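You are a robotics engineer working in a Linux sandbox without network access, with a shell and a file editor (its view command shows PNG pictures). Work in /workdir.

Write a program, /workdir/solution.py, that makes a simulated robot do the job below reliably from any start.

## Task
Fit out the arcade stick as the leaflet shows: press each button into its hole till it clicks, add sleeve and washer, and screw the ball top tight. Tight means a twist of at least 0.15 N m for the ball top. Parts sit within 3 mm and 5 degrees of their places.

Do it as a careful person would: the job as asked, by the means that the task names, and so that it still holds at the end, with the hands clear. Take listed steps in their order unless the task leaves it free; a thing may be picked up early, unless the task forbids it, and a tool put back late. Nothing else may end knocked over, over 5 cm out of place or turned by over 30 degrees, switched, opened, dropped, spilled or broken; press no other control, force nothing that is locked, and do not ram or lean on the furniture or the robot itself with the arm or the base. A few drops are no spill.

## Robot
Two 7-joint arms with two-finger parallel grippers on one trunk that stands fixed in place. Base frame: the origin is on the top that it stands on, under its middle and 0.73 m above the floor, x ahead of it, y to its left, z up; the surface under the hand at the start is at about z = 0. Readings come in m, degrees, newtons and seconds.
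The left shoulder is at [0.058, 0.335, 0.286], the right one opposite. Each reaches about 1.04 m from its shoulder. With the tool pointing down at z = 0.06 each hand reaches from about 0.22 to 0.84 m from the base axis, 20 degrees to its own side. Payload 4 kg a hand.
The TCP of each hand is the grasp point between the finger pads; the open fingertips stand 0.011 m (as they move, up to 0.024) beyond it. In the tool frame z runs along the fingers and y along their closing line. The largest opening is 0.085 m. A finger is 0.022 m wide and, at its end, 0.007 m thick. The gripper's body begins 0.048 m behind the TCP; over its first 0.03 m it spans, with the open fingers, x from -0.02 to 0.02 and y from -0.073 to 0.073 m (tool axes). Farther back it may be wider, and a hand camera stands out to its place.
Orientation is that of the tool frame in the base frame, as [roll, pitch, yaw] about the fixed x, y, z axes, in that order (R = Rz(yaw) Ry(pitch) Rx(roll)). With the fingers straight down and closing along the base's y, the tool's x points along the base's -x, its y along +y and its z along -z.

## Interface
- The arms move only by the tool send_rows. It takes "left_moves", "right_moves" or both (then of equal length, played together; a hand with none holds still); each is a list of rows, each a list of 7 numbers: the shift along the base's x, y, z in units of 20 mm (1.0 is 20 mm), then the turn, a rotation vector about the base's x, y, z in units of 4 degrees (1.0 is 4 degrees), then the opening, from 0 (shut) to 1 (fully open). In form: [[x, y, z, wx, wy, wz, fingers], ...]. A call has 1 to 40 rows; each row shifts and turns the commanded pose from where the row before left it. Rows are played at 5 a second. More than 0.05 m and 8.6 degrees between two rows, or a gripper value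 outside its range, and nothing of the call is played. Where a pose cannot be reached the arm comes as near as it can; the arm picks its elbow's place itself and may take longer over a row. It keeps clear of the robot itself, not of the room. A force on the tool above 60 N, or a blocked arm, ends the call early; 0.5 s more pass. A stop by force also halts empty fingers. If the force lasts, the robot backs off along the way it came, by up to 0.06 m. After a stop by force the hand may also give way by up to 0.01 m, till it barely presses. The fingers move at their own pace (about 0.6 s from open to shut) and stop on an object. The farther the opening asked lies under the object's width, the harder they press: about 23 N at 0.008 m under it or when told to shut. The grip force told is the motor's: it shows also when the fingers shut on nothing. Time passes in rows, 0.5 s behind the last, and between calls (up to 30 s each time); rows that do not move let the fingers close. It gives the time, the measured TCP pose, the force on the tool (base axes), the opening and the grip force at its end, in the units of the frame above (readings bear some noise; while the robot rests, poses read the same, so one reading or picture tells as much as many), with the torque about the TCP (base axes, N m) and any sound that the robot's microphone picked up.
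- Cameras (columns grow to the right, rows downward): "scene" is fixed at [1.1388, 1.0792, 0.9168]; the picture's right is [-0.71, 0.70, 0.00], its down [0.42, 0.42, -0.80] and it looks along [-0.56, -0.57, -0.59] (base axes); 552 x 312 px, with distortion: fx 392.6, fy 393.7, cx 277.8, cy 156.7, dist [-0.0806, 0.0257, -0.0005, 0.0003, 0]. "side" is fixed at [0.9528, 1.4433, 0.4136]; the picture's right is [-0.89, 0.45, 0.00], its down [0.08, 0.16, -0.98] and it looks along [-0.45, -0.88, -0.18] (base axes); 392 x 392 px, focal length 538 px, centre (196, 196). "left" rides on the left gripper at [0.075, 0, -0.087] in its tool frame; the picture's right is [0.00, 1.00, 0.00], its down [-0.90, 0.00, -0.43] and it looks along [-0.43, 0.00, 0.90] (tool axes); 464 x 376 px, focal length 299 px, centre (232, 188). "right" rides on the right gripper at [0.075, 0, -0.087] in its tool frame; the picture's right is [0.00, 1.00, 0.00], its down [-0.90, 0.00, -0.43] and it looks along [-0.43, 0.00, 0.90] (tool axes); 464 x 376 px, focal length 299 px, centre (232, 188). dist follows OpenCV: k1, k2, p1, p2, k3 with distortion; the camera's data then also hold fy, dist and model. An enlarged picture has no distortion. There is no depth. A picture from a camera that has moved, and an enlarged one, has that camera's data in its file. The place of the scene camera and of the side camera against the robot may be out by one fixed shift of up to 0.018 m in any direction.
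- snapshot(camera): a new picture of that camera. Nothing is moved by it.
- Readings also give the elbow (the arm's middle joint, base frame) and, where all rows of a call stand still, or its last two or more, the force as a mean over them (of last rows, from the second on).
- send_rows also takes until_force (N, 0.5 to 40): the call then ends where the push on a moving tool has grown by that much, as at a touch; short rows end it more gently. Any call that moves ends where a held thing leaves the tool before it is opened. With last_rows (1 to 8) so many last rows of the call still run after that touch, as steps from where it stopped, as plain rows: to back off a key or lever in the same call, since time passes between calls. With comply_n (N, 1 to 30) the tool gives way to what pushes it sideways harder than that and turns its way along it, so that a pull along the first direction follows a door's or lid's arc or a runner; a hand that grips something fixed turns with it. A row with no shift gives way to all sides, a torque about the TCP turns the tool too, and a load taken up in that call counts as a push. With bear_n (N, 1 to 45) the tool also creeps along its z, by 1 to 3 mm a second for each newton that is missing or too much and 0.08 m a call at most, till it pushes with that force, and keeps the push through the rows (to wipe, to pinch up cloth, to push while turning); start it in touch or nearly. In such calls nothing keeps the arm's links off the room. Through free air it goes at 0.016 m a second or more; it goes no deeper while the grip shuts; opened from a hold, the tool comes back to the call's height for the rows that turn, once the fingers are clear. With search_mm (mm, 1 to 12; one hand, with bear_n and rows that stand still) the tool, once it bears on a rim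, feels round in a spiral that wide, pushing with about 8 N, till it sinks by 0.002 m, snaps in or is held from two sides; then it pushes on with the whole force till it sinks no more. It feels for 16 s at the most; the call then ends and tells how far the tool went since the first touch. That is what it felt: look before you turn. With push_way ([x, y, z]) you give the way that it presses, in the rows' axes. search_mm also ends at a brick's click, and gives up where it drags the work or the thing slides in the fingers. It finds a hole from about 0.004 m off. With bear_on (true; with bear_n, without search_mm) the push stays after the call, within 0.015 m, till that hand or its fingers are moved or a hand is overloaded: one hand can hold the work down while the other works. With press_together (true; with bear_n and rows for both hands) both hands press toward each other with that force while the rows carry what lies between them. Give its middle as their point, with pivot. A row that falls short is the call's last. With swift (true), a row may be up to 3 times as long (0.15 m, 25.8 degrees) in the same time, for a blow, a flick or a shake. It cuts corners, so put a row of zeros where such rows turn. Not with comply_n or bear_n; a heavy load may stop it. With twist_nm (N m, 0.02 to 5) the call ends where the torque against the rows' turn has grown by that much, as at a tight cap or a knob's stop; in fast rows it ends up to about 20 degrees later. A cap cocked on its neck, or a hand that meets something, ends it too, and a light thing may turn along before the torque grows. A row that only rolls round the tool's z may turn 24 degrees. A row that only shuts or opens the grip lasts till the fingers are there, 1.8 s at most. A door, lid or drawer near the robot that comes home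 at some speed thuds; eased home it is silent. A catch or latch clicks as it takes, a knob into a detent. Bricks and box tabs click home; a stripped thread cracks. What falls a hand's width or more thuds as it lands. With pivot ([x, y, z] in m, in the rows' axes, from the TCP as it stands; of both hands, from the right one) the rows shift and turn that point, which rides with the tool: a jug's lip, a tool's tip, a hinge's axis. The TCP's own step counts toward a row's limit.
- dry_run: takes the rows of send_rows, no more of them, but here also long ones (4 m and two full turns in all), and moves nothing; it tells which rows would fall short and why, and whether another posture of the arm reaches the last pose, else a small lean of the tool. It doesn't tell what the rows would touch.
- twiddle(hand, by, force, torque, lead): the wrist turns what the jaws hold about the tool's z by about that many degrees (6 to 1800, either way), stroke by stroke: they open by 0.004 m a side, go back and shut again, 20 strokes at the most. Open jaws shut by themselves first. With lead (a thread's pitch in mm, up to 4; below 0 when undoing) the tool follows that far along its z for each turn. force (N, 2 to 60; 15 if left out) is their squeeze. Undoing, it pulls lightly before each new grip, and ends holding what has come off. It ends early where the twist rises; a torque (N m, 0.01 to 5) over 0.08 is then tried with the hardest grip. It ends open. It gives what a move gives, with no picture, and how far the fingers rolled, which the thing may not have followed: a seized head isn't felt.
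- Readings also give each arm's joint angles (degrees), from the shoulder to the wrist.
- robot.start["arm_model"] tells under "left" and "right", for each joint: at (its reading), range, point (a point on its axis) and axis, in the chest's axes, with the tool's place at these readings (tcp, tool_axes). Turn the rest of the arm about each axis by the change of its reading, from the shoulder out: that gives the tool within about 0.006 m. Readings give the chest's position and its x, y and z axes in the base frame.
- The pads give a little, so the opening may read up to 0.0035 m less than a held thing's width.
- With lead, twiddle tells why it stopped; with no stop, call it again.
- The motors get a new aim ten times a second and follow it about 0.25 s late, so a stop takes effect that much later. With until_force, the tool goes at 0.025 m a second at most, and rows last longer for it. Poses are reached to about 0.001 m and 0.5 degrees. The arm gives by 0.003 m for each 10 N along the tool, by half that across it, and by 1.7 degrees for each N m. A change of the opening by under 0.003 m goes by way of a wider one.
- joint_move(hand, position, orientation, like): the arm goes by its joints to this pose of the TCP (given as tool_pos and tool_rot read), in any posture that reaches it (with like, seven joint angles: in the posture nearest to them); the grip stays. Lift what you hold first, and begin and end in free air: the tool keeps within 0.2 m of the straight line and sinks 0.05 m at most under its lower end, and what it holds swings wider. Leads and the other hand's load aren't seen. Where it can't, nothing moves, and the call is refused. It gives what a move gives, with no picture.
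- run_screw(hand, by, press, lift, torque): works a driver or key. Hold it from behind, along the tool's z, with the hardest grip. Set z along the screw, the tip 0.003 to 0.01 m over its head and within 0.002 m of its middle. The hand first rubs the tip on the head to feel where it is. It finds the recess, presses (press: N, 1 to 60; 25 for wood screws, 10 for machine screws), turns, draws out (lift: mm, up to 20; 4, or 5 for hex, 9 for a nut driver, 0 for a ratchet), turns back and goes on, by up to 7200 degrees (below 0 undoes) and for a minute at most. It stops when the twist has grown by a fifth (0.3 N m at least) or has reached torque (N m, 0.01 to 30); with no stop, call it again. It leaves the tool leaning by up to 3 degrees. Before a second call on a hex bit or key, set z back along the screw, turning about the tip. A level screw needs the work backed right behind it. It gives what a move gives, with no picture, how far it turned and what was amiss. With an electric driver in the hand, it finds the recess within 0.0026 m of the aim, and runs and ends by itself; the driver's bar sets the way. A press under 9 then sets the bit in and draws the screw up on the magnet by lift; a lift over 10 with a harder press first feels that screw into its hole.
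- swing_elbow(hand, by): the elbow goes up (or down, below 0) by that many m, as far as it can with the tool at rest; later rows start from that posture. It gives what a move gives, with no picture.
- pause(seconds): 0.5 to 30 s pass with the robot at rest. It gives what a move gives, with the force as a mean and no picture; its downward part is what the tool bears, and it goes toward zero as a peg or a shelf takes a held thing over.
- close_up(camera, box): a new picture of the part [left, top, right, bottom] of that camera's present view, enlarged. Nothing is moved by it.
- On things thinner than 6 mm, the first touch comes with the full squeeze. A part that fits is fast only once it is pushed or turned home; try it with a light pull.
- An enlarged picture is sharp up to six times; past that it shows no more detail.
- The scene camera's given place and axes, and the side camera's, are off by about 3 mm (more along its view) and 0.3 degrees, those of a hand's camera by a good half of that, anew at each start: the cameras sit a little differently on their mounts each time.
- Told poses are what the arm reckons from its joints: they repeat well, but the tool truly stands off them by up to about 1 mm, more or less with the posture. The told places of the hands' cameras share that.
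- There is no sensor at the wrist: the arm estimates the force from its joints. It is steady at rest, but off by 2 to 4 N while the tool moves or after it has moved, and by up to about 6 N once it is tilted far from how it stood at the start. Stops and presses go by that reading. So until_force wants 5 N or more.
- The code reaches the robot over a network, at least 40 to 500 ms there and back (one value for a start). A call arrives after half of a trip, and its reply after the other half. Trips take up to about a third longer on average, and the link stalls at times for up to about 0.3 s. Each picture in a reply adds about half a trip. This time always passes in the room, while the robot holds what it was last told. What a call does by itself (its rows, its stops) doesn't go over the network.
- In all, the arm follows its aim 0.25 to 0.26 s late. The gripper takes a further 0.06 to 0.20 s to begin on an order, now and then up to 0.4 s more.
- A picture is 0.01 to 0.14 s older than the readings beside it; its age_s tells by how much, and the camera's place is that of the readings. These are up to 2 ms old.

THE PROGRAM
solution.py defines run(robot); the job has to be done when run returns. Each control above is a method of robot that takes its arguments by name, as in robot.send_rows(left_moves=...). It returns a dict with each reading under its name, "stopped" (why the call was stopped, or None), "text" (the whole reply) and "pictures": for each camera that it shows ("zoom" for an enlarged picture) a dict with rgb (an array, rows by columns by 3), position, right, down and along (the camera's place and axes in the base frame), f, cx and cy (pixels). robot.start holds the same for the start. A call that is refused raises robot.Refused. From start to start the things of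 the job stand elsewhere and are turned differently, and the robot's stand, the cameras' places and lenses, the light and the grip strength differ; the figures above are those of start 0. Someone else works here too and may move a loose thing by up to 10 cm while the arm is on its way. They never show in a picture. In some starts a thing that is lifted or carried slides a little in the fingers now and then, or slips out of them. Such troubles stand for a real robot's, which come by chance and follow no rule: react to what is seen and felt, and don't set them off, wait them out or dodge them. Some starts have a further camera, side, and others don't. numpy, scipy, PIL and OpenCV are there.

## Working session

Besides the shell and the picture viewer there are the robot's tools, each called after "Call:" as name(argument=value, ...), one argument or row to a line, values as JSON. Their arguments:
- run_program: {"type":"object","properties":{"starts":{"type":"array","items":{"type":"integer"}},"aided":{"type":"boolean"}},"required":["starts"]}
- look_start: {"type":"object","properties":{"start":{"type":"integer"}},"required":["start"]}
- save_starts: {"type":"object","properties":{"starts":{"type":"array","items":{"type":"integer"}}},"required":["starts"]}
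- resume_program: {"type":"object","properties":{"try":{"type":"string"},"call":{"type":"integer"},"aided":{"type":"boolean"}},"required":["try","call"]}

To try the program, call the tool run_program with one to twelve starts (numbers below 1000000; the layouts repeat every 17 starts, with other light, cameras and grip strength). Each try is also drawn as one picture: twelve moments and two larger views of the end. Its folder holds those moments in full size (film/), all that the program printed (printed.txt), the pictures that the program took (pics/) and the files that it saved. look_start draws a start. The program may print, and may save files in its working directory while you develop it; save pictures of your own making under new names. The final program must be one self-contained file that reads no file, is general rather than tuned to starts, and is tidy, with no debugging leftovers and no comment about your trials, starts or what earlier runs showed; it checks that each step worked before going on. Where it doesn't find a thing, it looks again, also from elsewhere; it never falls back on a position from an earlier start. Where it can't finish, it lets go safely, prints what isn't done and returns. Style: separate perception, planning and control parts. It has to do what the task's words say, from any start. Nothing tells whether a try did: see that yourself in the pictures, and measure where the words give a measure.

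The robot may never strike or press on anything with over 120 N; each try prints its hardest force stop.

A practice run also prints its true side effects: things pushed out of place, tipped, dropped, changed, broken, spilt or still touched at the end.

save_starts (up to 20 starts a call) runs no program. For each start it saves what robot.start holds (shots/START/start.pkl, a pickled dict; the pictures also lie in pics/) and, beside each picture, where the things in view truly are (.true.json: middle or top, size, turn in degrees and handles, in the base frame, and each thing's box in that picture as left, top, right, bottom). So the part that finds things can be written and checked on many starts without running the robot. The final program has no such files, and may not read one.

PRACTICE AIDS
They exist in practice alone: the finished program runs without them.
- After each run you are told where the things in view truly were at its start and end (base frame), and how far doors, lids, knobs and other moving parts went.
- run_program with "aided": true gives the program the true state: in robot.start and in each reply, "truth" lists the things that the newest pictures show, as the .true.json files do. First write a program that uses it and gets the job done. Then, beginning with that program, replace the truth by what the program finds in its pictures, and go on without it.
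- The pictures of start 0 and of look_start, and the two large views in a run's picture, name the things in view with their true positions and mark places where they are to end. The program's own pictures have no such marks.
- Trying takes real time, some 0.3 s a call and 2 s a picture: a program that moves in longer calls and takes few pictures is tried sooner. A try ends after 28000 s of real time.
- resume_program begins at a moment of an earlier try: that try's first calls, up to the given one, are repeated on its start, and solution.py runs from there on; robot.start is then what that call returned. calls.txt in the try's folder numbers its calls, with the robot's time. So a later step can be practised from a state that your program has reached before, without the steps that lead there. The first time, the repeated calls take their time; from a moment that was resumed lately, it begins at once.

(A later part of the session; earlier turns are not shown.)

```bash
cd /workdir && cat src/40_control.py src/50_lookout.py
```

```text
# ======================================================================================
# Control
# ======================================================================================

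class Setback(Exception):
    """A step went wrong in a way that a fresh look and another try may mend."""


class Slipped(Setback):
    """The held part left the fingers."""


class Arm:
    """One arm with its gripper and camera. Rows are relative, so it keeps the commanded pose."""

    def __init__(self, robot, name):
        self.robot, self.name, self.reading = robot, name, robot.start
        chest = Pose(np.array(robot.start["chest position"]), np.transpose(robot.start["chest axes"]))
        self.chain = Chain(robot.start["arm_model"][name], chest)
        self.aim = self.pose
        self.opening = float(np.clip(self.gap / FULL_GAP, 0, 1))
        self.mount = np.zeros(6)    # shift and turn of the camera on its mount; zero till it is measured
        self.held = None            # the part in the fingers, in the tool frame
        self.sounds = []

    @property
    def pose(self):
        axes = Rotation.from_euler("xyz", self.reading[self.name + "_tool_rot"], degrees=True)
        return Pose(np.array(self.reading[self.name + "_tool_pos"]), axes.as_matrix())

    @property
    def q(self):
        return np.radians(self.reading[self.name + "_joint angles"])

    @property
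    def gap(self):
        return self.reading[self.name + "_finger_gap"]

    @property
    def load(self):
        """The held part, in the base frame."""
        return self.held.out_of_frame(self.pose)

    @property
    def spheres(self):
        return np.concatenate([hand_spheres(self.gap)] + ([load_spheres(self.held)] if self.held else []))

    def _take(self, reply):
        self.reading = reply
        self.sounds += [line for line in reply["text"].splitlines() if line.startswith("heard")]
        if self.held is not None and ("left the tool" in reply["text"] or self.gap < self.held.shape.radius):
            self.aim = self.pose
            raise Slipped("the part slipped out of the fingers")

    def _rows(self, start, goal, step):
        shift, twist = goal.p - start.p, np.degrees(rotvec_of(goal.R @ start.R.T))
        count = int(np.clip(np.ceil(max(length(shift) / step, length(twist) / 6)), 1, 38))
        return [[*map(float, shift / count / 0.02), *map(float, twist / count / 4), self.opening]] * count

    def _still(self, count):
        return [[0.0] * 6 + [self.opening]] * count

    def _send(self, rows, **options):
        self._take(self.robot.send_rows(**{self.name + "_moves": rows}, **options))

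    def settle(self):
        self._send(self._still(2))

    def corrected(self, goal):
        """The pose to command so that the tool comes to the goal; in free air it rests slightly off its aim."""
        return Pose(goal.p + self.aim.p - self.pose.p, goal.R @ self.pose.R.T @ self.aim.R)

    def move(self, goal, step=0.012):
        """Straight to a pose through free air."""
        self._send(self._rows(self.aim, goal, step) + self._still(1))
        self.aim = goal
        if self.reading["stopped"] or "out of reach" in self.reading["text"]:
            self.aim = self.pose
            if length(self.pose.p - goal.p) > 0.004:
                raise Setback("the hand did not get where it was sent")

    def feel(self, goal, force=6.0, step=0.005):
        """Straight toward a pose till something is touched; tells whether it was."""
        start = self.aim
        self._send(self._rows(start, goal, step), until_force=force)
        text, way = self.reading["text"], unit(goal.p - start.p)
        self.aim = goal
        if "out of reach" in text or (self.reading["stopped"] and "row's line" not in text):
            self.aim = self.pose
            if length(self.pose.p - goal.p) > 0.003 and not self.reading["stopped"]:
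                raise Setback("the hand did not get where it was sent")
        elif self.reading["stopped"]:
            self.aim = Pose(start.p + way * ((self.pose.p - start.p) @ way), goal.R)
        return bool(self.reading["stopped"])

    def search(self, way, width_mm, force=8.0):
        """Feels round in a spiral till the held part sinks onto its place."""
        self._send(self._still(4), bear_n=force, search_mm=width_mm, push_way=[float(x) for x in way])
        self.aim = self.pose

    def set_gap(self, gap):
        """Opens or shuts the fingers and waits for them."""
        self.opening = float(np.clip(gap / FULL_GAP, 0, 1))
        self._send(self._still(3))

    def release(self, gap):
        self.held = None
        self.set_gap(gap)

    def joint_move(self, q, splits=3):
        """By the joints to a posture; tells whether the robot took the order.

        A refused move is split where the upper arm passes the vertical, or else in the middle.
        """
        goal, now = self.chain.pose(q), self.q
        try:
            reply = self.robot.joint_move(
                hand=self.name, position=[float(x) for x in goal.p], like=[float(x) for x in np.degrees(q)],
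                orientation=[float(x) for x in Rotation.from_matrix(goal.R).as_euler("xyz", degrees=True)])
        except self.robot.Refused:
            share = now[1] / (now[1] - q[1]) if now[1] * q[1] < -0.002 else 0.5
            return splits > 0 and all(self.joint_move(x, splits - 1) for x in (now + share * (q - now), q))
        self._take(reply)
        self.aim = goal
        if reply["stopped"] or length(self.pose.p - goal.p) > 0.004:
            self.aim = self.pose
            raise Setback("the arm was stopped on its way")
        return True

    def twiddle(self, degrees, torque, lead_mm):
        """Turns what lies between the fingers; gives the degrees after which the torque was met, or None."""
        self.held = None
        self._take(self.robot.twiddle(hand=self.name, by=degrees, torque=torque, lead=lead_mm))
        self.aim, self.opening = self.pose, float(np.clip(self.gap / FULL_GAP, 0, 1))
        rolled = re.search(r"fingers rolled: (-?[\d.]+)", self.reading["text"])
        return abs(float(rolled[1])) if rolled and "rose to the torque" in self.reading["text"] else None

    def _view(self, picture):
        return View(picture, self.mount, self.pose, self.gap)

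    def snapshot(self):
        return self._view(self.robot.snapshot(camera=self.name)["pictures"][self.name])

    def close_up(self, point, half_size):
        """An enlarged picture of what lies within half_size of a point."""
        lens = self.robot.start["pictures"][self.name]
        size = np.array(lens["rgb"].shape[1::-1], float)
        x = CAMERA_AXES @ (self.pose.to_local(point) - CAMERA_PLACE)
        depth = max(x[2], 0.03)
        half = size * np.clip(lens["f"] * half_size / depth / size[1], 1 / 12, 0.45)
        middle = np.clip([lens["cx"], lens["cy"]] + lens["f"] * x[:2] / depth, half, size - half)
        box = [float(v) for v in (*(middle - half), *(middle + half))]
        return self._view(self.robot.close_up(camera=self.name, box=box)["pictures"]["zoom"])


class Rig:
    """The two arms and their travel among the known things. One arm works while the other is parked."""

    def __init__(self, robot, world):
        self.world, self.rng = world, np.random.default_rng(0)
        self.working, self.idle = Arm(robot, "left"), Arm(robot, "right")

    def obstacles(self, arm, other_posture=None):
        other = self.idle if arm is self.working else self.working
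        posture = other.q if other_posture is None else other_posture
        return Obstacles(self.world, arm.chain, other.chain.links(posture[None])[0], self.world.parts)

    def rise(self, arm):
        """Straight up to the height at which the hand may travel."""
        short = HOVER - lowest_point(arm.aim.p[None], arm.aim.R[None], arm.spheres)[0]
        if short > 0.006:
            arm.move(arm.aim.shifted(short * UP))

    def travel(self, arm, postures):
        """Goes to the first of the postures to which there is a free way, and gives its index."""
        self.rise(arm)
        for index, posture in enumerate(postures):
            if np.abs(posture - arm.q).max() < 0.01:
                return index
            route = plan_route(self.obstacles(arm).with_floor(HOVER - 0.02), arm.q, posture, arm.spheres, self.rng)
            if route is not None and all(arm.joint_move(q) for q in route):
                return index
        raise Setback("there is no free way for the arm")

    def reach(self, arm, reaches):
        """Goes to the hover of one of the reaches and comes to rest there."""
        index = self.travel(arm, [r.hover for r in reaches])
        arm.settle()
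        return index

    def parking(self, arm, work):
        other = self.idle if arm is self.working else self.working
        return plan_parking(self.obstacles(arm), arm.q, work, other.chain.shoulder)

    def park(self, arm, work):
        self.travel(arm, self.parking(arm, work))

    def choose(self, plan, work, switch=True):
        """Makes that arm the working one for which plan(arm, obstacles) finds something, and gives what it finds.

        work holds the places that the other arm has to leave free.
        """
        found = plan(self.working, self.obstacles(self.working))
        for arm, other in [(self.working, self.idle), (self.idle, self.working)][:1 + switch]:
            if not found:
                postures = self.parking(other, work)
                if plan(arm, self.obstacles(arm, postures[0])):
                    self.travel(other, postures)
                    self.working, self.idle = arm, other
                    found = plan(arm, self.obstacles(arm))
        return found


# ======================================================================================
# The job
# ======================================================================================

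# Where the camera is aimed in a search, in the leaflet's frame: before the leaflet first, then all round.
NEAR_AIMS = ((-0.15, -0.16), (0.1, -0.14), (0.33, -0.14), (0.33, -0.36), (0.1, -0.36), (-0.15, -0.38))
FAR_AIMS = ((-0.4, -0.4), (-0.42, -0.12), (0.38, 0.04), (0.56, -0.14), (0.56, -0.4), (0.33, -0.58), (0.05, -0.58))


class Lookout:
    """Moves the cameras about and keeps the world up to date with what they show."""

    def __init__(self, robot, rig):
        self.robot, self.rig, self.world = robot, rig, rig.world
        self.case_is_fresh = False
        self.vain_searches = 0      # in a row

    def look_at(self, target, distances, slant=0, earlier=(), side=None, switch=True):
        """Aims the working arm's camera at a point; tells whether it could."""
        rig = self.rig
        reaches = rig.choose(lambda arm, obstacles: plan_views(obstacles, arm.q, target, distances, arm.spheres,
                                                               slant, earlier, side),
                             [target], switch and rig.working.held is None)
        if not reaches:
            return False
        try:
            rig.reach(rig.working, reaches)
        except Slipped:
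            raise
        except Setback:
            return False
        return True

    def tour(self, first=()):
        """Aims the camera at one place after another, and yields at each."""
        offset = self.rig.rng.uniform(-0.05, 0.05, 2) * (self.vain_searches > 0)
        near, far = ([self.world.leaflet.to_world([*(aim + offset), 0.02]) for aim in aims]
                     for aims in (NEAR_AIMS, FAR_AIMS))
        for targets, distances, slant in ((first, (0.34, 0.4, 0.46), 0), (near + far, (0.38, 0.44, 0.32), 0),
                                          (list(first) + near, (0.3, 0.36, 0.42), 35)):
            for target in targets:
                if self.look_at(target, distances, slant):
                    yield self.rig.working

    def locate_leaflet(self):
        rig, pictures = self.rig, self.robot.start["pictures"]
        views = [View(pictures["scene"])]
        views += [View(pictures[arm.name], tool=arm.pose, gap=arm.gap) for arm in (rig.working, rig.idle)]
        self.world.leaflet = find_leaflet(views)
        shoulder = rig.working.chain.shoulder
        for azimuth in (-20, -60, 20):
            if self.world.leaflet is None:
                p = shoulder * [1, 1, 0] + 0.3 * direction(azimuth, 90) + 0.34 * UP
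                rig.travel(rig.working, [r.hover for r in rank_reaches(
                    rig.obstacles(rig.working), rig.working.q, p[None], tool_axes([azimuth], [25]), np.zeros(3),
                    rig.working.spheres)])
                views[0] = View(self.robot.snapshot(camera="scene")["pictures"]["scene"])
                views.append(rig.working.snapshot())
                self.world.leaflet = find_leaflet(views)
        if self.world.leaflet is None:
            raise Setback("the leaflet was not found")

    def measure_leaflet(self):
        """Betters the leaflet's frame by a look from close by, since the scene camera's place is not well known."""
        world = self.world
        if self.look_at(world.leaflet.to_world(0.25 * LEAFLET_TOP), (0.42, 0.48, 0.36), 25):
            world.leaflet = refine_leaflet(self.rig.working.snapshot(), world.leaflet)

    def locate_case(self):
        world = self.world
        for arm in self.tour([world.case.p] if world.case else []):
            case = find_case(arm.snapshot(), arm.mount)
            if case is not None:
                world.case = case
                world.table += list(case.to_world(np.c_[CASE_HALF * [[1, 1], [1, -1], [-1, 1], [-1, -1]],
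                                                        np.zeros(4)])[:, :2])
                return
        raise Setback("the case was not found")

    def calibrate(self):
        """Measures how the working arm's camera sits on its mount, from three looks at the printed rings."""
        arm, world, views = self.rig.working, self.world, []
        for slant in (10, 30, 30):
            if self.look_at(world.case.p, (0.26, 0.32, 0.4), slant, views, switch=False):
                views.append(arm.snapshot())
        if len(views) < 2:
            return False
        case, mount, share = fit_case(views, world.case, np.zeros(6), CALIBRATING, world.parts,
                                      (7, 5, 4, 3, 2, 1, 0.6, 0.6))
        if share > 0.45:
            world.case, arm.mount = case, mount
        return share > 0.45

    def track_case(self):
        """Measures the case anew; tells whether that went without finding it moved and without moving the hand.

        Where the rings don't show from here it looks from above, and relies on that look the next time.
        """
        arm, world, before = self.rig.working, self.world, self.world.case
        view = arm.snapshot()
        case, _, share = fit_case([view], before, arm.mount, TRACKING, world.parts + ([arm.load] if arm.held else []))
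        if share < 0.5:
            case = find_case(view, arm.mount)
        if case is None and self.case_is_fresh:
            return True
        if case is None:
            self.locate_case()
            self.case_is_fresh = True
            return False
        world.case = case
        return length(case.to_world(RINGS * [1, 1, 0]) - before.to_world(RINGS * [1, 1, 0])).max() < 0.006

    def is_known(self, view, spot):
        pixel = view.project(spot)
        return any(part_distance(view.on_plane(pixel, part.middle), part) < 0.006 for part in self.world.parts)

    def is_doubted(self, view, spot):
        """Whether it has twice come to nothing to go for what shows at a spot."""
        pixel = view.project(spot)
        return sum(length(view.on_plane(pixel, point) - point) < 0.02 for point in self.world.doubts) > 1

    def is_backdrop(self, view, spot):
        """Whether what shows at a spot is print on the leaflet or lies by the wall."""
        leaflet = self.world.leaflet
        hit = view.on_plane(view.project(spot), leaflet.p, leaflet.R @ np.cross([1, 0, 0], LEAFLET_TOP))
        u, _, height = leaflet.to_local(hit)
        return (view.depth(hit) > 0 and abs(u) < LEAFLET_HALF_WIDTH + 0.005 and 0.001 < height < LEAFLET_TOP[2]
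                or leaflet.to_local(spot)[1] > 0.2)

    def add_part(self, part):
        """Takes a part into the world, unless its place is taken; one that all but stands upright does so."""
        world = self.world
        if part.tilt < 4:
            part = Part(part.kind, part.middle - UP * (part.shape.bottom + part.shape.top) / 2, UP, part.score)
        if any(part_distance(part.middle, other) < 0.002 for other in world.parts):
            return None
        world.loose.append(part)
        world.table.append(part.centre[:2])
        return part

    def scan(self, near=None, fallen=False):
        """Takes a picture, and a close-up of each blob that may be a missing part or lies near a point.

        Only parts that may have fallen are looked for on the case.
        """
        arm, world = self.rig.working, self.world
        view = arm.snapshot()
        if near is None:
            cloth, level = map_table(view)
            world.cloth += [spot for spot in cloth if world.leaflet.to_local([*spot, 0])[1] < 0.1]
            world.level += level
        for kind, spots in spot_parts(view, 0.02).items():
            tries = 4 if kind in HUES else 3 if near is None else 1
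            for spot in spots:
                if near is None:
                    wanted = world.missing(kind) > 0 and not self.is_doubted(view, spot)
                else:
                    wanted = length((spot - near)[:2]) < 0.075
                top = view.on_plane(view.project(spot), world.case.p + 0.01 * UP)
                floor = MAT_THICKNESS / 2
                if world.over_case(top, 0.004):
                    spot, floor, wanted = top, top[2] - 0.01, wanted and fallen
                if wanted and tries and not self.is_backdrop(view, spot) and not self.is_known(view, spot):
                    tries -= 1
                    part = identify_part(arm.close_up(spot, 0.04), kind, spot, floor, fallen=fallen)
                    if part is not None and max(floor - 0.032, -0.009) < part.lowest < floor + 0.06:
                        self.add_part(part)

    def search(self, kinds, first=(), fallen=False):
        """Looks round till no part of these kinds is missing."""
        for _ in self.tour(first):
            self.scan(fallen=fallen)
            if all(self.world.missing(kind) <= 0 for kind in kinds):
                self.vain_searches = 0
                return
        self.vain_searches += 1

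    def confirm(self, part):
        """A fresh close look at a loose part. Gives the part as it lies now, or forgets it and gives None."""
        view = self.rig.working.close_up(part.middle, 0.036)
        if self.world.over_case(part.centre):
            view.hidden_below = self.world.floor_under(part) - 0.002
        seen = identify_part(view, part.kind, part.middle, self.world.floor_under(part), part)
        self.world.loose.remove(part)
        if seen is None:
            return None
        if seen.shape is BALL:
            seen = Part(seen.kind, seen.centre, part.axis, seen.score)
        elif seen.shape is SLEEVE and 45 < seen.tilt < 135 and seen.axis @ part.axis < 0:
            seen = seen.flipped()
        seen = self.add_part(seen)
        return seen if seen and seen.kind == part.kind else None

    def inspect_ball(self, ball):
        """Looks for the ball's hole from all sides; if none shows, it is taken to lie as was thought."""
        views = []
        while len(views) < 4 and self.look_at(ball.centre, (0.24, 0.3, 0.36), 52, views):
            views.append(self.rig.working.close_up(ball.centre, 0.034))
            seen = match_part(views[-1], [ball], 0.012)
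            axis = find_hole(views[-1], seen) if seen else None
            if axis is not None:
                return self.world.replace(ball, Part(ball.kind, seen.centre, axis, seen.score))
        return ball

    def inspect_sleeve(self, sleeve):
        """Looks at both ends of a lying sleeve to tell which of them is its chamfered top."""
        ways, votes = [sleeve, sleeve.flipped()], np.zeros(2)
        for side in (sleeve.axis, -sleeve.axis):
            if self.look_at(sleeve.middle, (0.2, 0.26, 0.32), 52, side=side):
                view = self.rig.working.close_up(sleeve.middle, 0.034)
                seen = [match_part(view, [way], 0.01) for way in ways]
                votes += [part.evidence() if part else 0 for part in seen]
                ways = [new or old for new, old in zip(seen, ways)]
        return self.world.replace(sleeve, ways[votes.argmax()])

    def check_grip(self):
        """Measures anew how the held part sits in the fingers; tells whether it was seen."""
        arm = self.rig.working
        seen = match_held(arm.close_up(arm.load.middle, 0.03), arm.held)
        if seen is None or abs(seen.centre[1]) > 0.003 or abs(seen.axis[1]) > 0.2:
            return False
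        arm.held = Part(seen.kind, seen.centre, arm.held.axis) if seen.shape is BALL else seen
        return True

    def check_place(self, step):
        """The part of a step as it sits at its place, or None if it is not seen there.

        A picture tells little about distance, so the part may be shifted a bit along the line of sight toward its axis.
        """
        world, home = self.world, self.world.home(step)
        view = self.rig.working.close_up(home.centre + 0.004 * UP, 0.036)
        view.hidden_below = world.home(step, 0.0).centre[2] - 0.0003
        heights = np.linspace(step[2], FITTINGS[home.shape].entry, 6)
        guesses = [world.home(step, h) for h in heights] + [home.flipped()] * (home.shape is SLEEVE)
        seen = match_part(view, guesses, 0.004, 0.38)
        if seen is None:
            return None
        seen = seen.flipped() if seen.tilt > 90 else seen
        sight = unit(seen.centre - view.eye)
        across, off = (sight @ home.frame.R)[:2], home.frame.to_local(seen.centre)[:2]
        shift = np.clip(-(across @ off) / (across @ across + 0.03), -0.004, 0.004)
        return Part(seen.kind, seen.centre + shift * sight, seen.axis, seen.score)
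```

```bash
cd /workdir && grep -n "lying_tilt" src/*.py dev/*.py | cut -c1-200; cat src/20_view.py src/22_edges.py src/24_parts.py
```

```text
src/10_common.py:93:    def __init__(self, profile, rims, bite, lying_tilt, max_lean):
src/10_common.py:97:        self.lying_tilt = lying_tilt                        # degrees from upright when it lies on its side
src/10_common.py:110:    return Shape(foot + collar + [(plunger, 2.3)] + cap, rims=foot + collar + cap, bite=4.5, lying_tilt=86, max_lean=30)
src/10_common.py:115:               bite=6, lying_tilt=90, max_lean=50)
src/10_common.py:116:WASHER = Shape([(19, -1), (19, 1)], rims=[(19, -1), (19, 1), (7.2, 1)], bite=3.5, lying_tilt=0, max_lean=20)
src/10_common.py:117:BALL = Shape([(17.5, -16.5), (17.5, 17.5)], rims=[], bite=9, lying_tilt=90, max_lean=0)
src/24_parts.py:59:        axes += [direction(azimuth, shape.lying_tilt) for azimuth in range(0, 360, 8)] + [-UP]
src/60_job.py:66:            for plan in (direct, by_way_of_table(0), by_way_of_table(part.shape.lying_tilt)):
src/60_job.py:123:                   or plan_put_down(obstacles, arm.q, arm.held, shoulders, arm.held.shape.lying_tilt, self.noise))
dev/kin.py:17:                    a=S.direction(rng.uniform(0,360),rng.choice([p.shape.lying_tilt,180 if p.kind!='washer' else 0],p=[.8,.2])); q=S.Part(p.kind,p.middle-a*(p.shape.top+p.shape.bottom)/2
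# ======================================================================================
# Perception
# ======================================================================================

class View:
    """A picture with its camera. For a hand's camera, tool and gap tell where the fingers are."""

    def __init__(self, picture, mount=np.zeros(6), tool=None, gap=None):
        self.picture, self.tool, self.gap = picture, tool, gap
        self.rgb = np.asarray(picture["rgb"], np.float32)
        self.focal = np.array([picture["f"], picture.get("fy", picture["f"])])
        self.centre = np.array([picture["cx"], picture["cy"]]) - 0.5
        self.distortion = picture.get("dist")
        self.size = np.array(self.rgb.shape[1::-1])
        self.hidden_below = -np.inf     # for a look at a part that is sunk into the panel
        self.remount(mount)

    def remount(self, mount):
        """Corrects the told place of the camera by a shift and a turn in its own axes."""
        told = np.array([self.picture[k] for k in ("right", "down", "along")])
        self.eye = self.picture["position"] + mount[:3] @ told
        self.axes = turn(mount[3:]) @ told

    def depth(self, points):
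        return (points - self.eye) @ self.axes[2]

    def project(self, points):
        x = (np.asarray(points) - self.eye) @ self.axes.T
        flat = x[..., :2] / np.maximum(x[..., 2:], 1e-3)
        if self.distortion is not None:
            r2 = np.minimum(np.sum(flat ** 2, -1, keepdims=True), 1.5)
            flat = flat * (1 + self.distortion[0] * r2 + self.distortion[1] * r2 ** 2)
        return self.centre + self.focal * flat

    def rays(self, pixels):
        flat = (np.asarray(pixels) - self.centre) / self.focal
        return self.axes[2] + flat @ self.axes[:2]

    def on_plane(self, pixels, point, normal=UP):
        rays = self.rays(pixels)
        return self.eye + rays * (((point - self.eye) @ normal) / (rays @ normal))[..., None]

    def inside(self, pixels, border=1.0):
        return ((pixels >= border) & (pixels <= self.size - 1 - border)).all(-1)

    def behind_fingers(self, points, pad=0.0):
        if self.tool is None:
            return np.zeros(np.shape(points)[:-1], bool)
        eye = self.tool.to_local(self.eye)
        way = self.tool.to_local(points) - eye + 1e-9
        hidden = np.zeros(way.shape[:-1], bool)
        for low, high in finger_boxes(self.gap):
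            a, b = (low - pad - eye) / way, (high + pad - eye) / way
            hidden |= np.minimum(a, b).max(-1) < np.minimum(np.maximum(a, b).min(-1), 1)
        return hidden

    def sees(self, points, pad=0.0):
        return ((self.depth(points) > 0.03) & self.inside(self.project(points))
                & (points[..., 2] > self.hidden_below) & ~self.behind_fingers(points, pad))

    def pixel_width(self, point):
        return self.depth(point) / self.focal[0]

    @cached_property
    def pixels(self):
        return np.stack(np.meshgrid(np.arange(self.size[0]), np.arange(self.size[1])), -1)

    @cached_property
    def open_pixels(self):
        """1 where the fingers leave the view free, else 0."""
        hidden = self.behind_fingers(self.eye + 0.3 * self.rays(self.pixels[2::4, 2::4]), 0.003)
        return cv2.resize((~hidden).astype(np.float32), tuple(self.size), interpolation=cv2.INTER_NEAREST)

    def read(self, image, points):
        """Values of an image of this view where the points show; 0 where they don't."""
        pixels = self.project(points)
        return sample(image * self.open_pixels, pixels) * (self.inside(pixels) & (self.depth(points) > 0.05))

    @cached_property
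    def slopes(self):
        return colour_slopes(self.rgb, 1.0)

    @cached_property
    def grain(self):
        """The slope that noise and texture reach."""
        return 0.004 + 1.5 * np.median(length(np.concatenate(self.slopes, 2)))


def sample(image, pixels):
    """Values of an image at pixel places given as an array of shape (..., 2)."""
    flat = np.asarray(pixels, np.float32).reshape(-1, 2)
    count = len(flat)
    flat = np.resize(flat, (count // 1024 + 1, 1024, 2)) if count else np.zeros((1, 1024, 2), np.float32)
    values = cv2.remap(image, flat[..., 0], flat[..., 1], cv2.INTER_LINEAR, borderMode=cv2.BORDER_REPLICATE)
    return values.reshape((-1,) + image.shape[2:])[:count].reshape(np.shape(pixels)[:-1] + image.shape[2:])


def circle(centre, axis, radius, spacing):
    """Points on a circle, and its tangents there."""
    angles = np.linspace(0, 2 * np.pi, max(12, int(2 * np.pi * radius / spacing)), endpoint=False)
    out = np.column_stack([np.cos(angles), np.sin(angles)]) @ frame_about(axis)[:, :2].T
    return centre + radius * out, np.cross(axis, out)


def behind_part(points, eye, part, shrink=0.0001):
    """Which points the part hides from the eye."""
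    if part.shape is BALL:
        return segment_distance(part.centre, points, eye) < BALL.radius - shrink
    start, way = part.frame.to_local(points), (eye - points) @ part.frame.R + 1e-9
    nearest = -np.sum(start[:, :2] * way[:, :2], 1) / np.sum(way[:, :2] ** 2, 1)
    hidden = np.zeros(len(points), bool)
    for a, b in part.shape.walls:
        ends = np.sort((np.array([a[1] + 2e-5, b[1] - 2e-5]) - start[:, 2:]) / way[:, 2:])
        t = np.clip(nearest, np.maximum(ends[:, 0], 0), ends[:, 1])
        hidden |= (t >= 0) & (t < 1) & (length(start[:, :2] + t[:, None] * way[:, :2]) < min(a[0], b[0]) - shrink)
    return hidden


def outline(part, view, spacing):
    """Points and tangents of the edges of a part that the view can see."""
    to_eye = view.eye - part.centre
    if part.shape is BALL:
        share = BALL.radius / length(to_eye)
        pieces = [circle(part.centre + to_eye * share ** 2, unit(to_eye), BALL.radius * np.sqrt(1 - share ** 2), spacing)]
    else:
        pieces = [circle(part.centre + h * part.axis, part.axis, r, spacing) for r, h in part.shape.rims]
        across = to_eye - part.axis * (to_eye @ part.axis)
        for (r, low), (other_r, high) in part.shape.walls:
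            if r == other_r and high - low > 0.002 and length(across) > 3 * r:
                foreshortened = (high - low) * length(across) / length(to_eye)
                heights = np.linspace(low, high, int(foreshortened / spacing) + 2)[1:-1, None]
                share = r / length(across)
                for side in (-1, 1):
                    out = share * unit(across) + side * np.sqrt(1 - share ** 2) * np.cross(part.axis, unit(across))
                    pieces.append((part.centre + r * out + heights * part.axis, np.tile(part.axis, (len(heights), 1))))
    points, tangents = (np.concatenate(x) for x in zip(*pieces))
    seen = ~behind_part(points, view.eye, part) & view.sees(points, 0.001)
    return points[seen], tangents[seen]


def colour_slopes(rgb, blur):
    """Slopes along x and y of the three colours, on a scale on which shade makes little difference."""
    image = cv2.GaussianBlur(np.log(rgb + 14), (0, 0), blur)
    grey = image.mean(2, keepdims=True)
    image = grey + 2 * (image - grey)
    return [cv2.Sobel(image, -1, *order, scale=1 / 8) for order in ((1, 0), (0, 1))]


def across_edges(view, points, tangents, offsets):
    """For each point on a curve: the direction across the curve, and the pixels at these offsets along it."""
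    normals = unit(np.cross(points - view.eye, tangents))
    return normals, view.project(points[:, None] + offsets[:, None] * normals[:, None])


def shown_length(view, points, tangents):
    return length(np.cross(unit(points - view.eye), tangents))


def nearest_peaks(strength, offsets, floor):
    """For each row of strengths: the offset of the peak that best fits, and how far to trust it."""
    left, middle, right = strength[:, :-2], strength[:, 1:-1], strength[:, 2:]
    trust = np.where((middle > left) & (middle >= right), middle ** 2 / (middle ** 2 + floor ** 2), 0)
    merit = trust * np.abs(middle) ** 0.25 * np.exp(-1.5 * (offsets[1:-1] / offsets[-1]) ** 2)
    best = np.arange(len(strength)), merit.argmax(1)
    left, middle, right = left[best], middle[best], right[best]
    fraction = np.clip(0.5 * (right - left) / np.maximum(2 * middle - left - right, 1e-9), -0.5, 0.5)
    return offsets[1:-1][best[1]] + fraction * (offsets[1] - offsets[0]), trust[best] * (middle > 0)


def robust_step(jacobian, misses, trust, scale, prior, drift):
    """A least-squares step that heeds large misses little and keeps the sum of steps near zero."""
    step = np.zeros(len(prior))
    for _ in range(4):
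        weights = trust / (1 + ((misses - jacobian @ step) / scale) ** 2) / (3 * scale) ** 2
        normal = (jacobian.T * weights) @ jacobian + np.diag(prior ** -2.0)
        step = np.linalg.solve(normal, jacobian.T @ (weights * misses) - drift / prior ** 2)
    return step


def edge_misses(view, points, tangents, width):
    """How far the nearest colour edge lies from each point of a curve."""
    offsets = np.linspace(-width, width, 25)
    normals, pixels = across_edges(view, points, tangents, offsets)
    way = unit(pixels[:, -1] - pixels[:, 0])[:, None, None]
    gx, gy = (sample(slope, pixels) for slope in view.slopes)
    across, along = (np.sum(g ** 2, -1) for g in (gx * way[..., 0] + gy * way[..., 1],
                                                   gy * way[..., 0] - gx * way[..., 1]))
    misses, trust = nearest_peaks(np.sqrt(np.maximum(across - 3 * along, 0)), offsets, view.grain)
    return normals, misses, trust


def refine_part(views, part, widths=(1.6, 1.2, 0.8, 0.6, 0.4), slack=0.006, tilt_slack=0.15):
    """Moves a part till its edges lie on those in the pictures. Widths are search ranges in mm."""
    drift, prior = np.zeros(6), np.repeat([slack, tilt_slack], 3)
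    for width in np.array(widths) / 1000:
        rows = []
        for view in views:
            points, tangents = outline(part, view, 0.001)
            if len(points) > 20:
                normals, misses, trust = edge_misses(view, points, tangents, width)
                rows.append(np.column_stack([normals, np.cross(points - part.centre, normals), misses, trust,
                                             shown_length(view, points, tangents)]))
        if not rows:
            return Part(part.kind, part.centre, part.axis)
        rows = np.concatenate(rows)
        step = robust_step(rows[:, :6], rows[:, 6], rows[:, 7] * rows[:, 8], width / 3, prior, drift)
        drift += step
        part = Part(part.kind, part.centre + step[:3], turn(step[3:]) @ part.axis)
    hits = rows[:, 7] * np.exp(-((rows[:, 6] - rows[:, :6] @ step) / 0.00025) ** 2)
    part.score, part.shown = np.average(hits, weights=rows[:, 8]), rows[:, 8].sum() / len(views)
    return part


# Hues from and to, in degrees, and the least saturation.
HUES = dict(red=(-14, 12, 0.5), ball=(-14, 12, 0.5), start=(13, 27, 0.68), yellow=(35, 66, 0.55),
            green=(100, 170, 0.25), blue=(195, 255, 0.25))
CLOTH_HUE = (24, 35, 0.63)


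def hsv(rgb):
    return cv2.split(cv2.cvtColor(np.asarray(rgb, np.float32) + 3, cv2.COLOR_RGB2HSV))


def ramp(value, zero, one):
    return np.clip((value - zero) / (one - zero), 0, 1)


def hue_map(rgb, low, high, least):
    hue, saturation, _ = hsv(rgb)
    return ((hue - low) % 360 < high - low) * ramp(saturation, least - 0.06, least + 0.06)


def colour_maps(view, pixel):
    """For each kind, how well each pixel has its colour and stands out, from 0 to 1; pixel is a pixel's width."""
    rgb = cv2.GaussianBlur(view.rgb, (0, 0), 0.7)
    small = cv2.resize(rgb, None, fx=pixel / 0.003, fy=pixel / 0.003, interpolation=cv2.INTER_AREA)
    usual = cv2.medianBlur(np.pad(small.astype(np.uint8), ((13, 13), (13, 13), (0, 0)), "reflect"), 27)
    usual = cv2.resize(usual[13:-13, 13:-13], tuple(view.size)).astype(np.float32)
    unusual = ramp(np.abs(np.log((rgb + 10) / (usual + 10))).max(2), 0.1, 0.3)
    maps = {kind: hue_map(rgb, *hues) * unusual for kind, hues in HUES.items()}
    (_, saturation, value), (_, usual_saturation, usual_value) = hsv(rgb), hsv(usual)
    pale = np.maximum(ramp(saturation / (usual_saturation + 0.01), 0.85, 0.6) * ramp(value / usual_value, 0.55, 0.9),
                      ramp(rgb.min(2) / usual_value, 1.3, 1.8))
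    dark = ramp(value / usual_value, 0.7, 0.3) * ramp(saturation - usual_saturation, 0.35, 0.0)
    return dict(maps, white=pale, sleeve=dark, washer=dark)


def spot_parts(view, height):
    """For each kind, the places at about this height where the picture has a blob of its colour, the best first."""
    pixel = view.pixel_width(view.on_plane(view.centre, height * UP))
    if not 0 < pixel < 0.004:
        return {}
    ring = circle(np.zeros(3), UP, 0.03, 0.015)[0][:, :2] / pixel
    spots = {}
    for kind, colour in colour_maps(view, pixel).items():
        size = 0.5 * SHAPES[kind].radius / pixel
        blobs = cv2.GaussianBlur(colour * view.open_pixels, (0, 0), size)
        peaks = np.argwhere((blobs == ndimage.maximum_filter(blobs, int(3 * size))) & (blobs > 0.2))[:, ::-1]
        around = np.sort(sample(cv2.GaussianBlur(colour, (0, 0), size), peaks[:, None] + ring), 1)[:, -5:].mean(1)
        strength = sample(blobs, peaks) - around
        order = [k for k in np.argsort(-strength) if strength[k] > 0.17 and view.inside(peaks[k], 0.012 / pixel)]
        spots[kind] = [p for p in view.on_plane(peaks[order], height * UP) if 0.1 < view.depth(p) < 0.7]
    return spots


def usual_axes(shape):
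    """The ways in which a part rests on a flat floor: upright, leaning on an edge, lying or on its head."""
    axes = [UP]
    if shape is not BALL:
        axes += [direction(azimuth, 17) for azimuth in range(0, 360, 30)]
    if shape not in (BALL, WASHER):
        axes += [direction(azimuth, shape.lying_tilt) for azimuth in range(0, 360, 8)] + [-UP]
    return axes


# The ways in which a part may be propped up by something else or be caught in a hole.
ODD_AXES = [direction(azimuth, tilt) for tilt in (32, 48, 66, 106, 128, 152) for azimuth in range(0, 360, 15)]


def resting_guesses(view, kind, axes, near, floor):
    """Parts with these axes that rest on the floor and show where the point near does."""
    guesses = []
    for axis in axes:
        part = Part(kind, np.zeros(3), axis)
        middle = view.on_plane(view.project(near), (floor + part.middle[2] - part.lowest) * UP)
        guesses.append(Part(kind, middle - part.middle, axis))
    return guesses


def search_part(view, guesses, reach, colour):
    """Slides each guess across the picture by up to reach; gives those that fit best, the best first."""
    pixel = view.pixel_width(guesses[0].middle)
    shrink = min(1.0, pixel / 0.0005)
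    rgb, colour = (cv2.resize(x, None, fx=shrink, fy=shrink, interpolation=cv2.INTER_AREA) for x in (view.rgb, colour))
    gx, gy = colour_slopes(rgb, 0.7)
    slope = gx + 1j * gy
    edges = ndimage.gaussian_filter(np.sum(slope ** 2, 2) / (np.sum(np.abs(slope) ** 2, 2) + 0.04 ** 2), 1.0)
    half = int(reach * shrink / pixel)

    def patches(image, pixels):
        u, v = np.clip((pixels + 0.5) * shrink, 0, np.array(image.shape[::-1]) - 1).astype(int).T
        return np.lib.stride_tricks.sliding_window_view(np.pad(image, half), (2 * half + 1,) * 2)[v, u]

    found = []
    for guess in guesses:
        points, tangents = outline(guess, view, 0.002)
        if len(points) < 12:
            continue
        pixels = across_edges(view, points, tangents, np.array([0, 0.001]))[1]
        weights = shown_length(view, points, tangents)
        wanted = weights * (unit(pixels[:, 1] - pixels[:, 0]) @ [1, -1j]) ** 2
        match = np.tensordot(wanted, patches(edges, pixels[:, 0]), 1).real / np.sqrt(weights.sum())
        match += 2 * patches(colour, view.project(0.85 * points[::5] + 0.15 * guess.middle)).mean(0)
        row, column = np.unravel_index(match.argmax(), match.shape)
        there = view.project(guess.centre) + (np.array([column, row]) - half) / shrink
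        found.append((match.max(), Part(guess.kind, view.on_plane(there, guess.centre, view.axes[2]), guess.axis)))
    return [part for _, part in sorted(found, key=lambda pair: -pair[0])]


def colour_share(view, part, colour):
    """How much of a part's face in the picture has its colour."""
    points = outline(part, view, 0.002)[0]
    if len(points) < 12:
        return 0.0
    face = np.zeros(colour.shape, np.uint8)
    cv2.fillConvexPoly(face, cv2.convexHull(view.project(points).astype(np.int32)), 1)
    return np.average(colour, weights=face * view.open_pixels + 1e-9)


def match_part(view, guesses, reach, least=0.42, merit=Part.evidence, slack=0.006):
    """The part near one of the guesses whose edges the picture bears out best, if at least by that share."""
    if not view.inside(view.project(guesses[0].middle), -50) or not 0.04 < view.depth(guesses[0].middle) < 0.8:
        return None
    kind = guesses[0].kind
    ranked = search_part(view, guesses, reach, colour_maps(view, view.pixel_width(guesses[0].middle))[kind])
    tries = [p for p in ranked if p.tilt < 45][:3] + [p for p in ranked if p.tilt >= 45][:4]
    tries += [p for p in ranked if p.tilt < 1 and p not in tries]
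    parts = [refine_part([view], p, slack=slack) for p in tries]
    return max([p for p in parts if p.score > least], key=merit, default=None)


def has_own_colour(view, part):
    maps = colour_maps(view, view.pixel_width(part.middle))
    if part.kind in HUES:
        return colour_share(view, part, maps[part.kind]) > 0.25
    vivid = np.max([maps[kind] for kind in ("red", "green", "blue", "yellow")], 0)
    return colour_share(view, part, maps[part.kind]) > 0.25 and colour_share(view, part, vivid) < 0.3


def identify_part(view, kind, near, floor, hint=None, fallen=False):
    """The part that a close-up shows at a blob of the kind's colour, or None.

    hint is a pose to try as well. A part that may have fallen is also tried in odd attitudes, and partly sunk.
    """
    kinds = next((pair for pair in (("red", "ball"), ("sleeve", "washer")) if kind in pair), (kind,))
    least = 0.42 if kind in HUES else 0.52
    parts = [match_part(view, resting_guesses(view, k, usual_axes(SHAPES[k]), near, floor), 0.016, least)
             for k in kinds]
    parts += [match_part(view, [hint], 0.008, least)] if hint else []
    if fallen and kind != "ball" and not any(p and p.score > 0.68 for p in parts):
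        view.hidden_below = floor - 0.002
        parts += [match_part(view, resting_guesses(view, kind, ODD_AXES + [UP], near, floor - sunk), 0.016, 0.58)
                  for sunk in (0.0, 0.015)]
    glossy = hint is not None and hint.shape is SLEEVE
    return max([p for p in parts if p and (has_own_colour(view, p) or glossy and p.shape is SLEEVE and p.score > 0.6)],
               key=lambda p: p.evidence(0.5), default=None)


def match_held(view, held):
    """Where the part sits in the fingers, in the tool frame, or None. It may have slid or swung between the pads."""
    guesses = [Part(held.kind, held.centre, turn([0, np.radians(swing), 0]) @ held.axis).out_of_frame(view.tool)
               for swing in ((0,) if held.shape is BALL else (0, 7, -7, 15, -15, 25, -25, 36, -36))]
    part = match_part(view, guesses, 0.008, 0.42 if held.kind in HUES else 0.5,
                      lambda p: p.evidence() * (1 - 0.01 * angle_between(p.axis, guesses[0].axis)),
                      0.0015 if held.shape is SLEEVE else 0.006)
    return part and part.in_frame(view.tool)


def find_hole(view, ball):
    """The ball's axis, if its dark threaded hole shows in the picture, else None."""
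    to_eye = unit(view.eye - ball.centre)
    tilts, azimuths = np.meshgrid(np.arange(1, 73, 1.5), np.arange(0, 360, 2))
    ways = direction(azimuths.ravel(), tilts.ravel()).T @ frame_about(to_eye).T
    across = unit(np.cross(ways, to_eye))
    red = cv2.GaussianBlur(view.rgb[..., 0], (0, 0), 1.0) + 8

    def redness(degrees):
        angles = np.linspace(0, 2 * np.pi, 10, endpoint=False)[:, None, None]
        out = np.cos(angles) * across + np.sin(angles) * np.cross(ways, across)
        points = ball.centre + BALL.radius * (0.94 * ways + np.sin(np.radians(degrees)) * out)
        return np.sort(sample(red, view.project(points)), 0)

    darkness = np.log(redness(14)[1] / np.maximum(redness(6)[-2], redness(2)[-1]))
    darkness *= view.sees(ball.centre + BALL.radius * ways, 0.004)
    if darkness.max() < 0.45:
        return None
    close = (darkness > 0.8 * darkness.max()) & (angle_between(ways, ways[darkness.argmax()]) < 10)
    return -unit(ways[close].mean(0))
```

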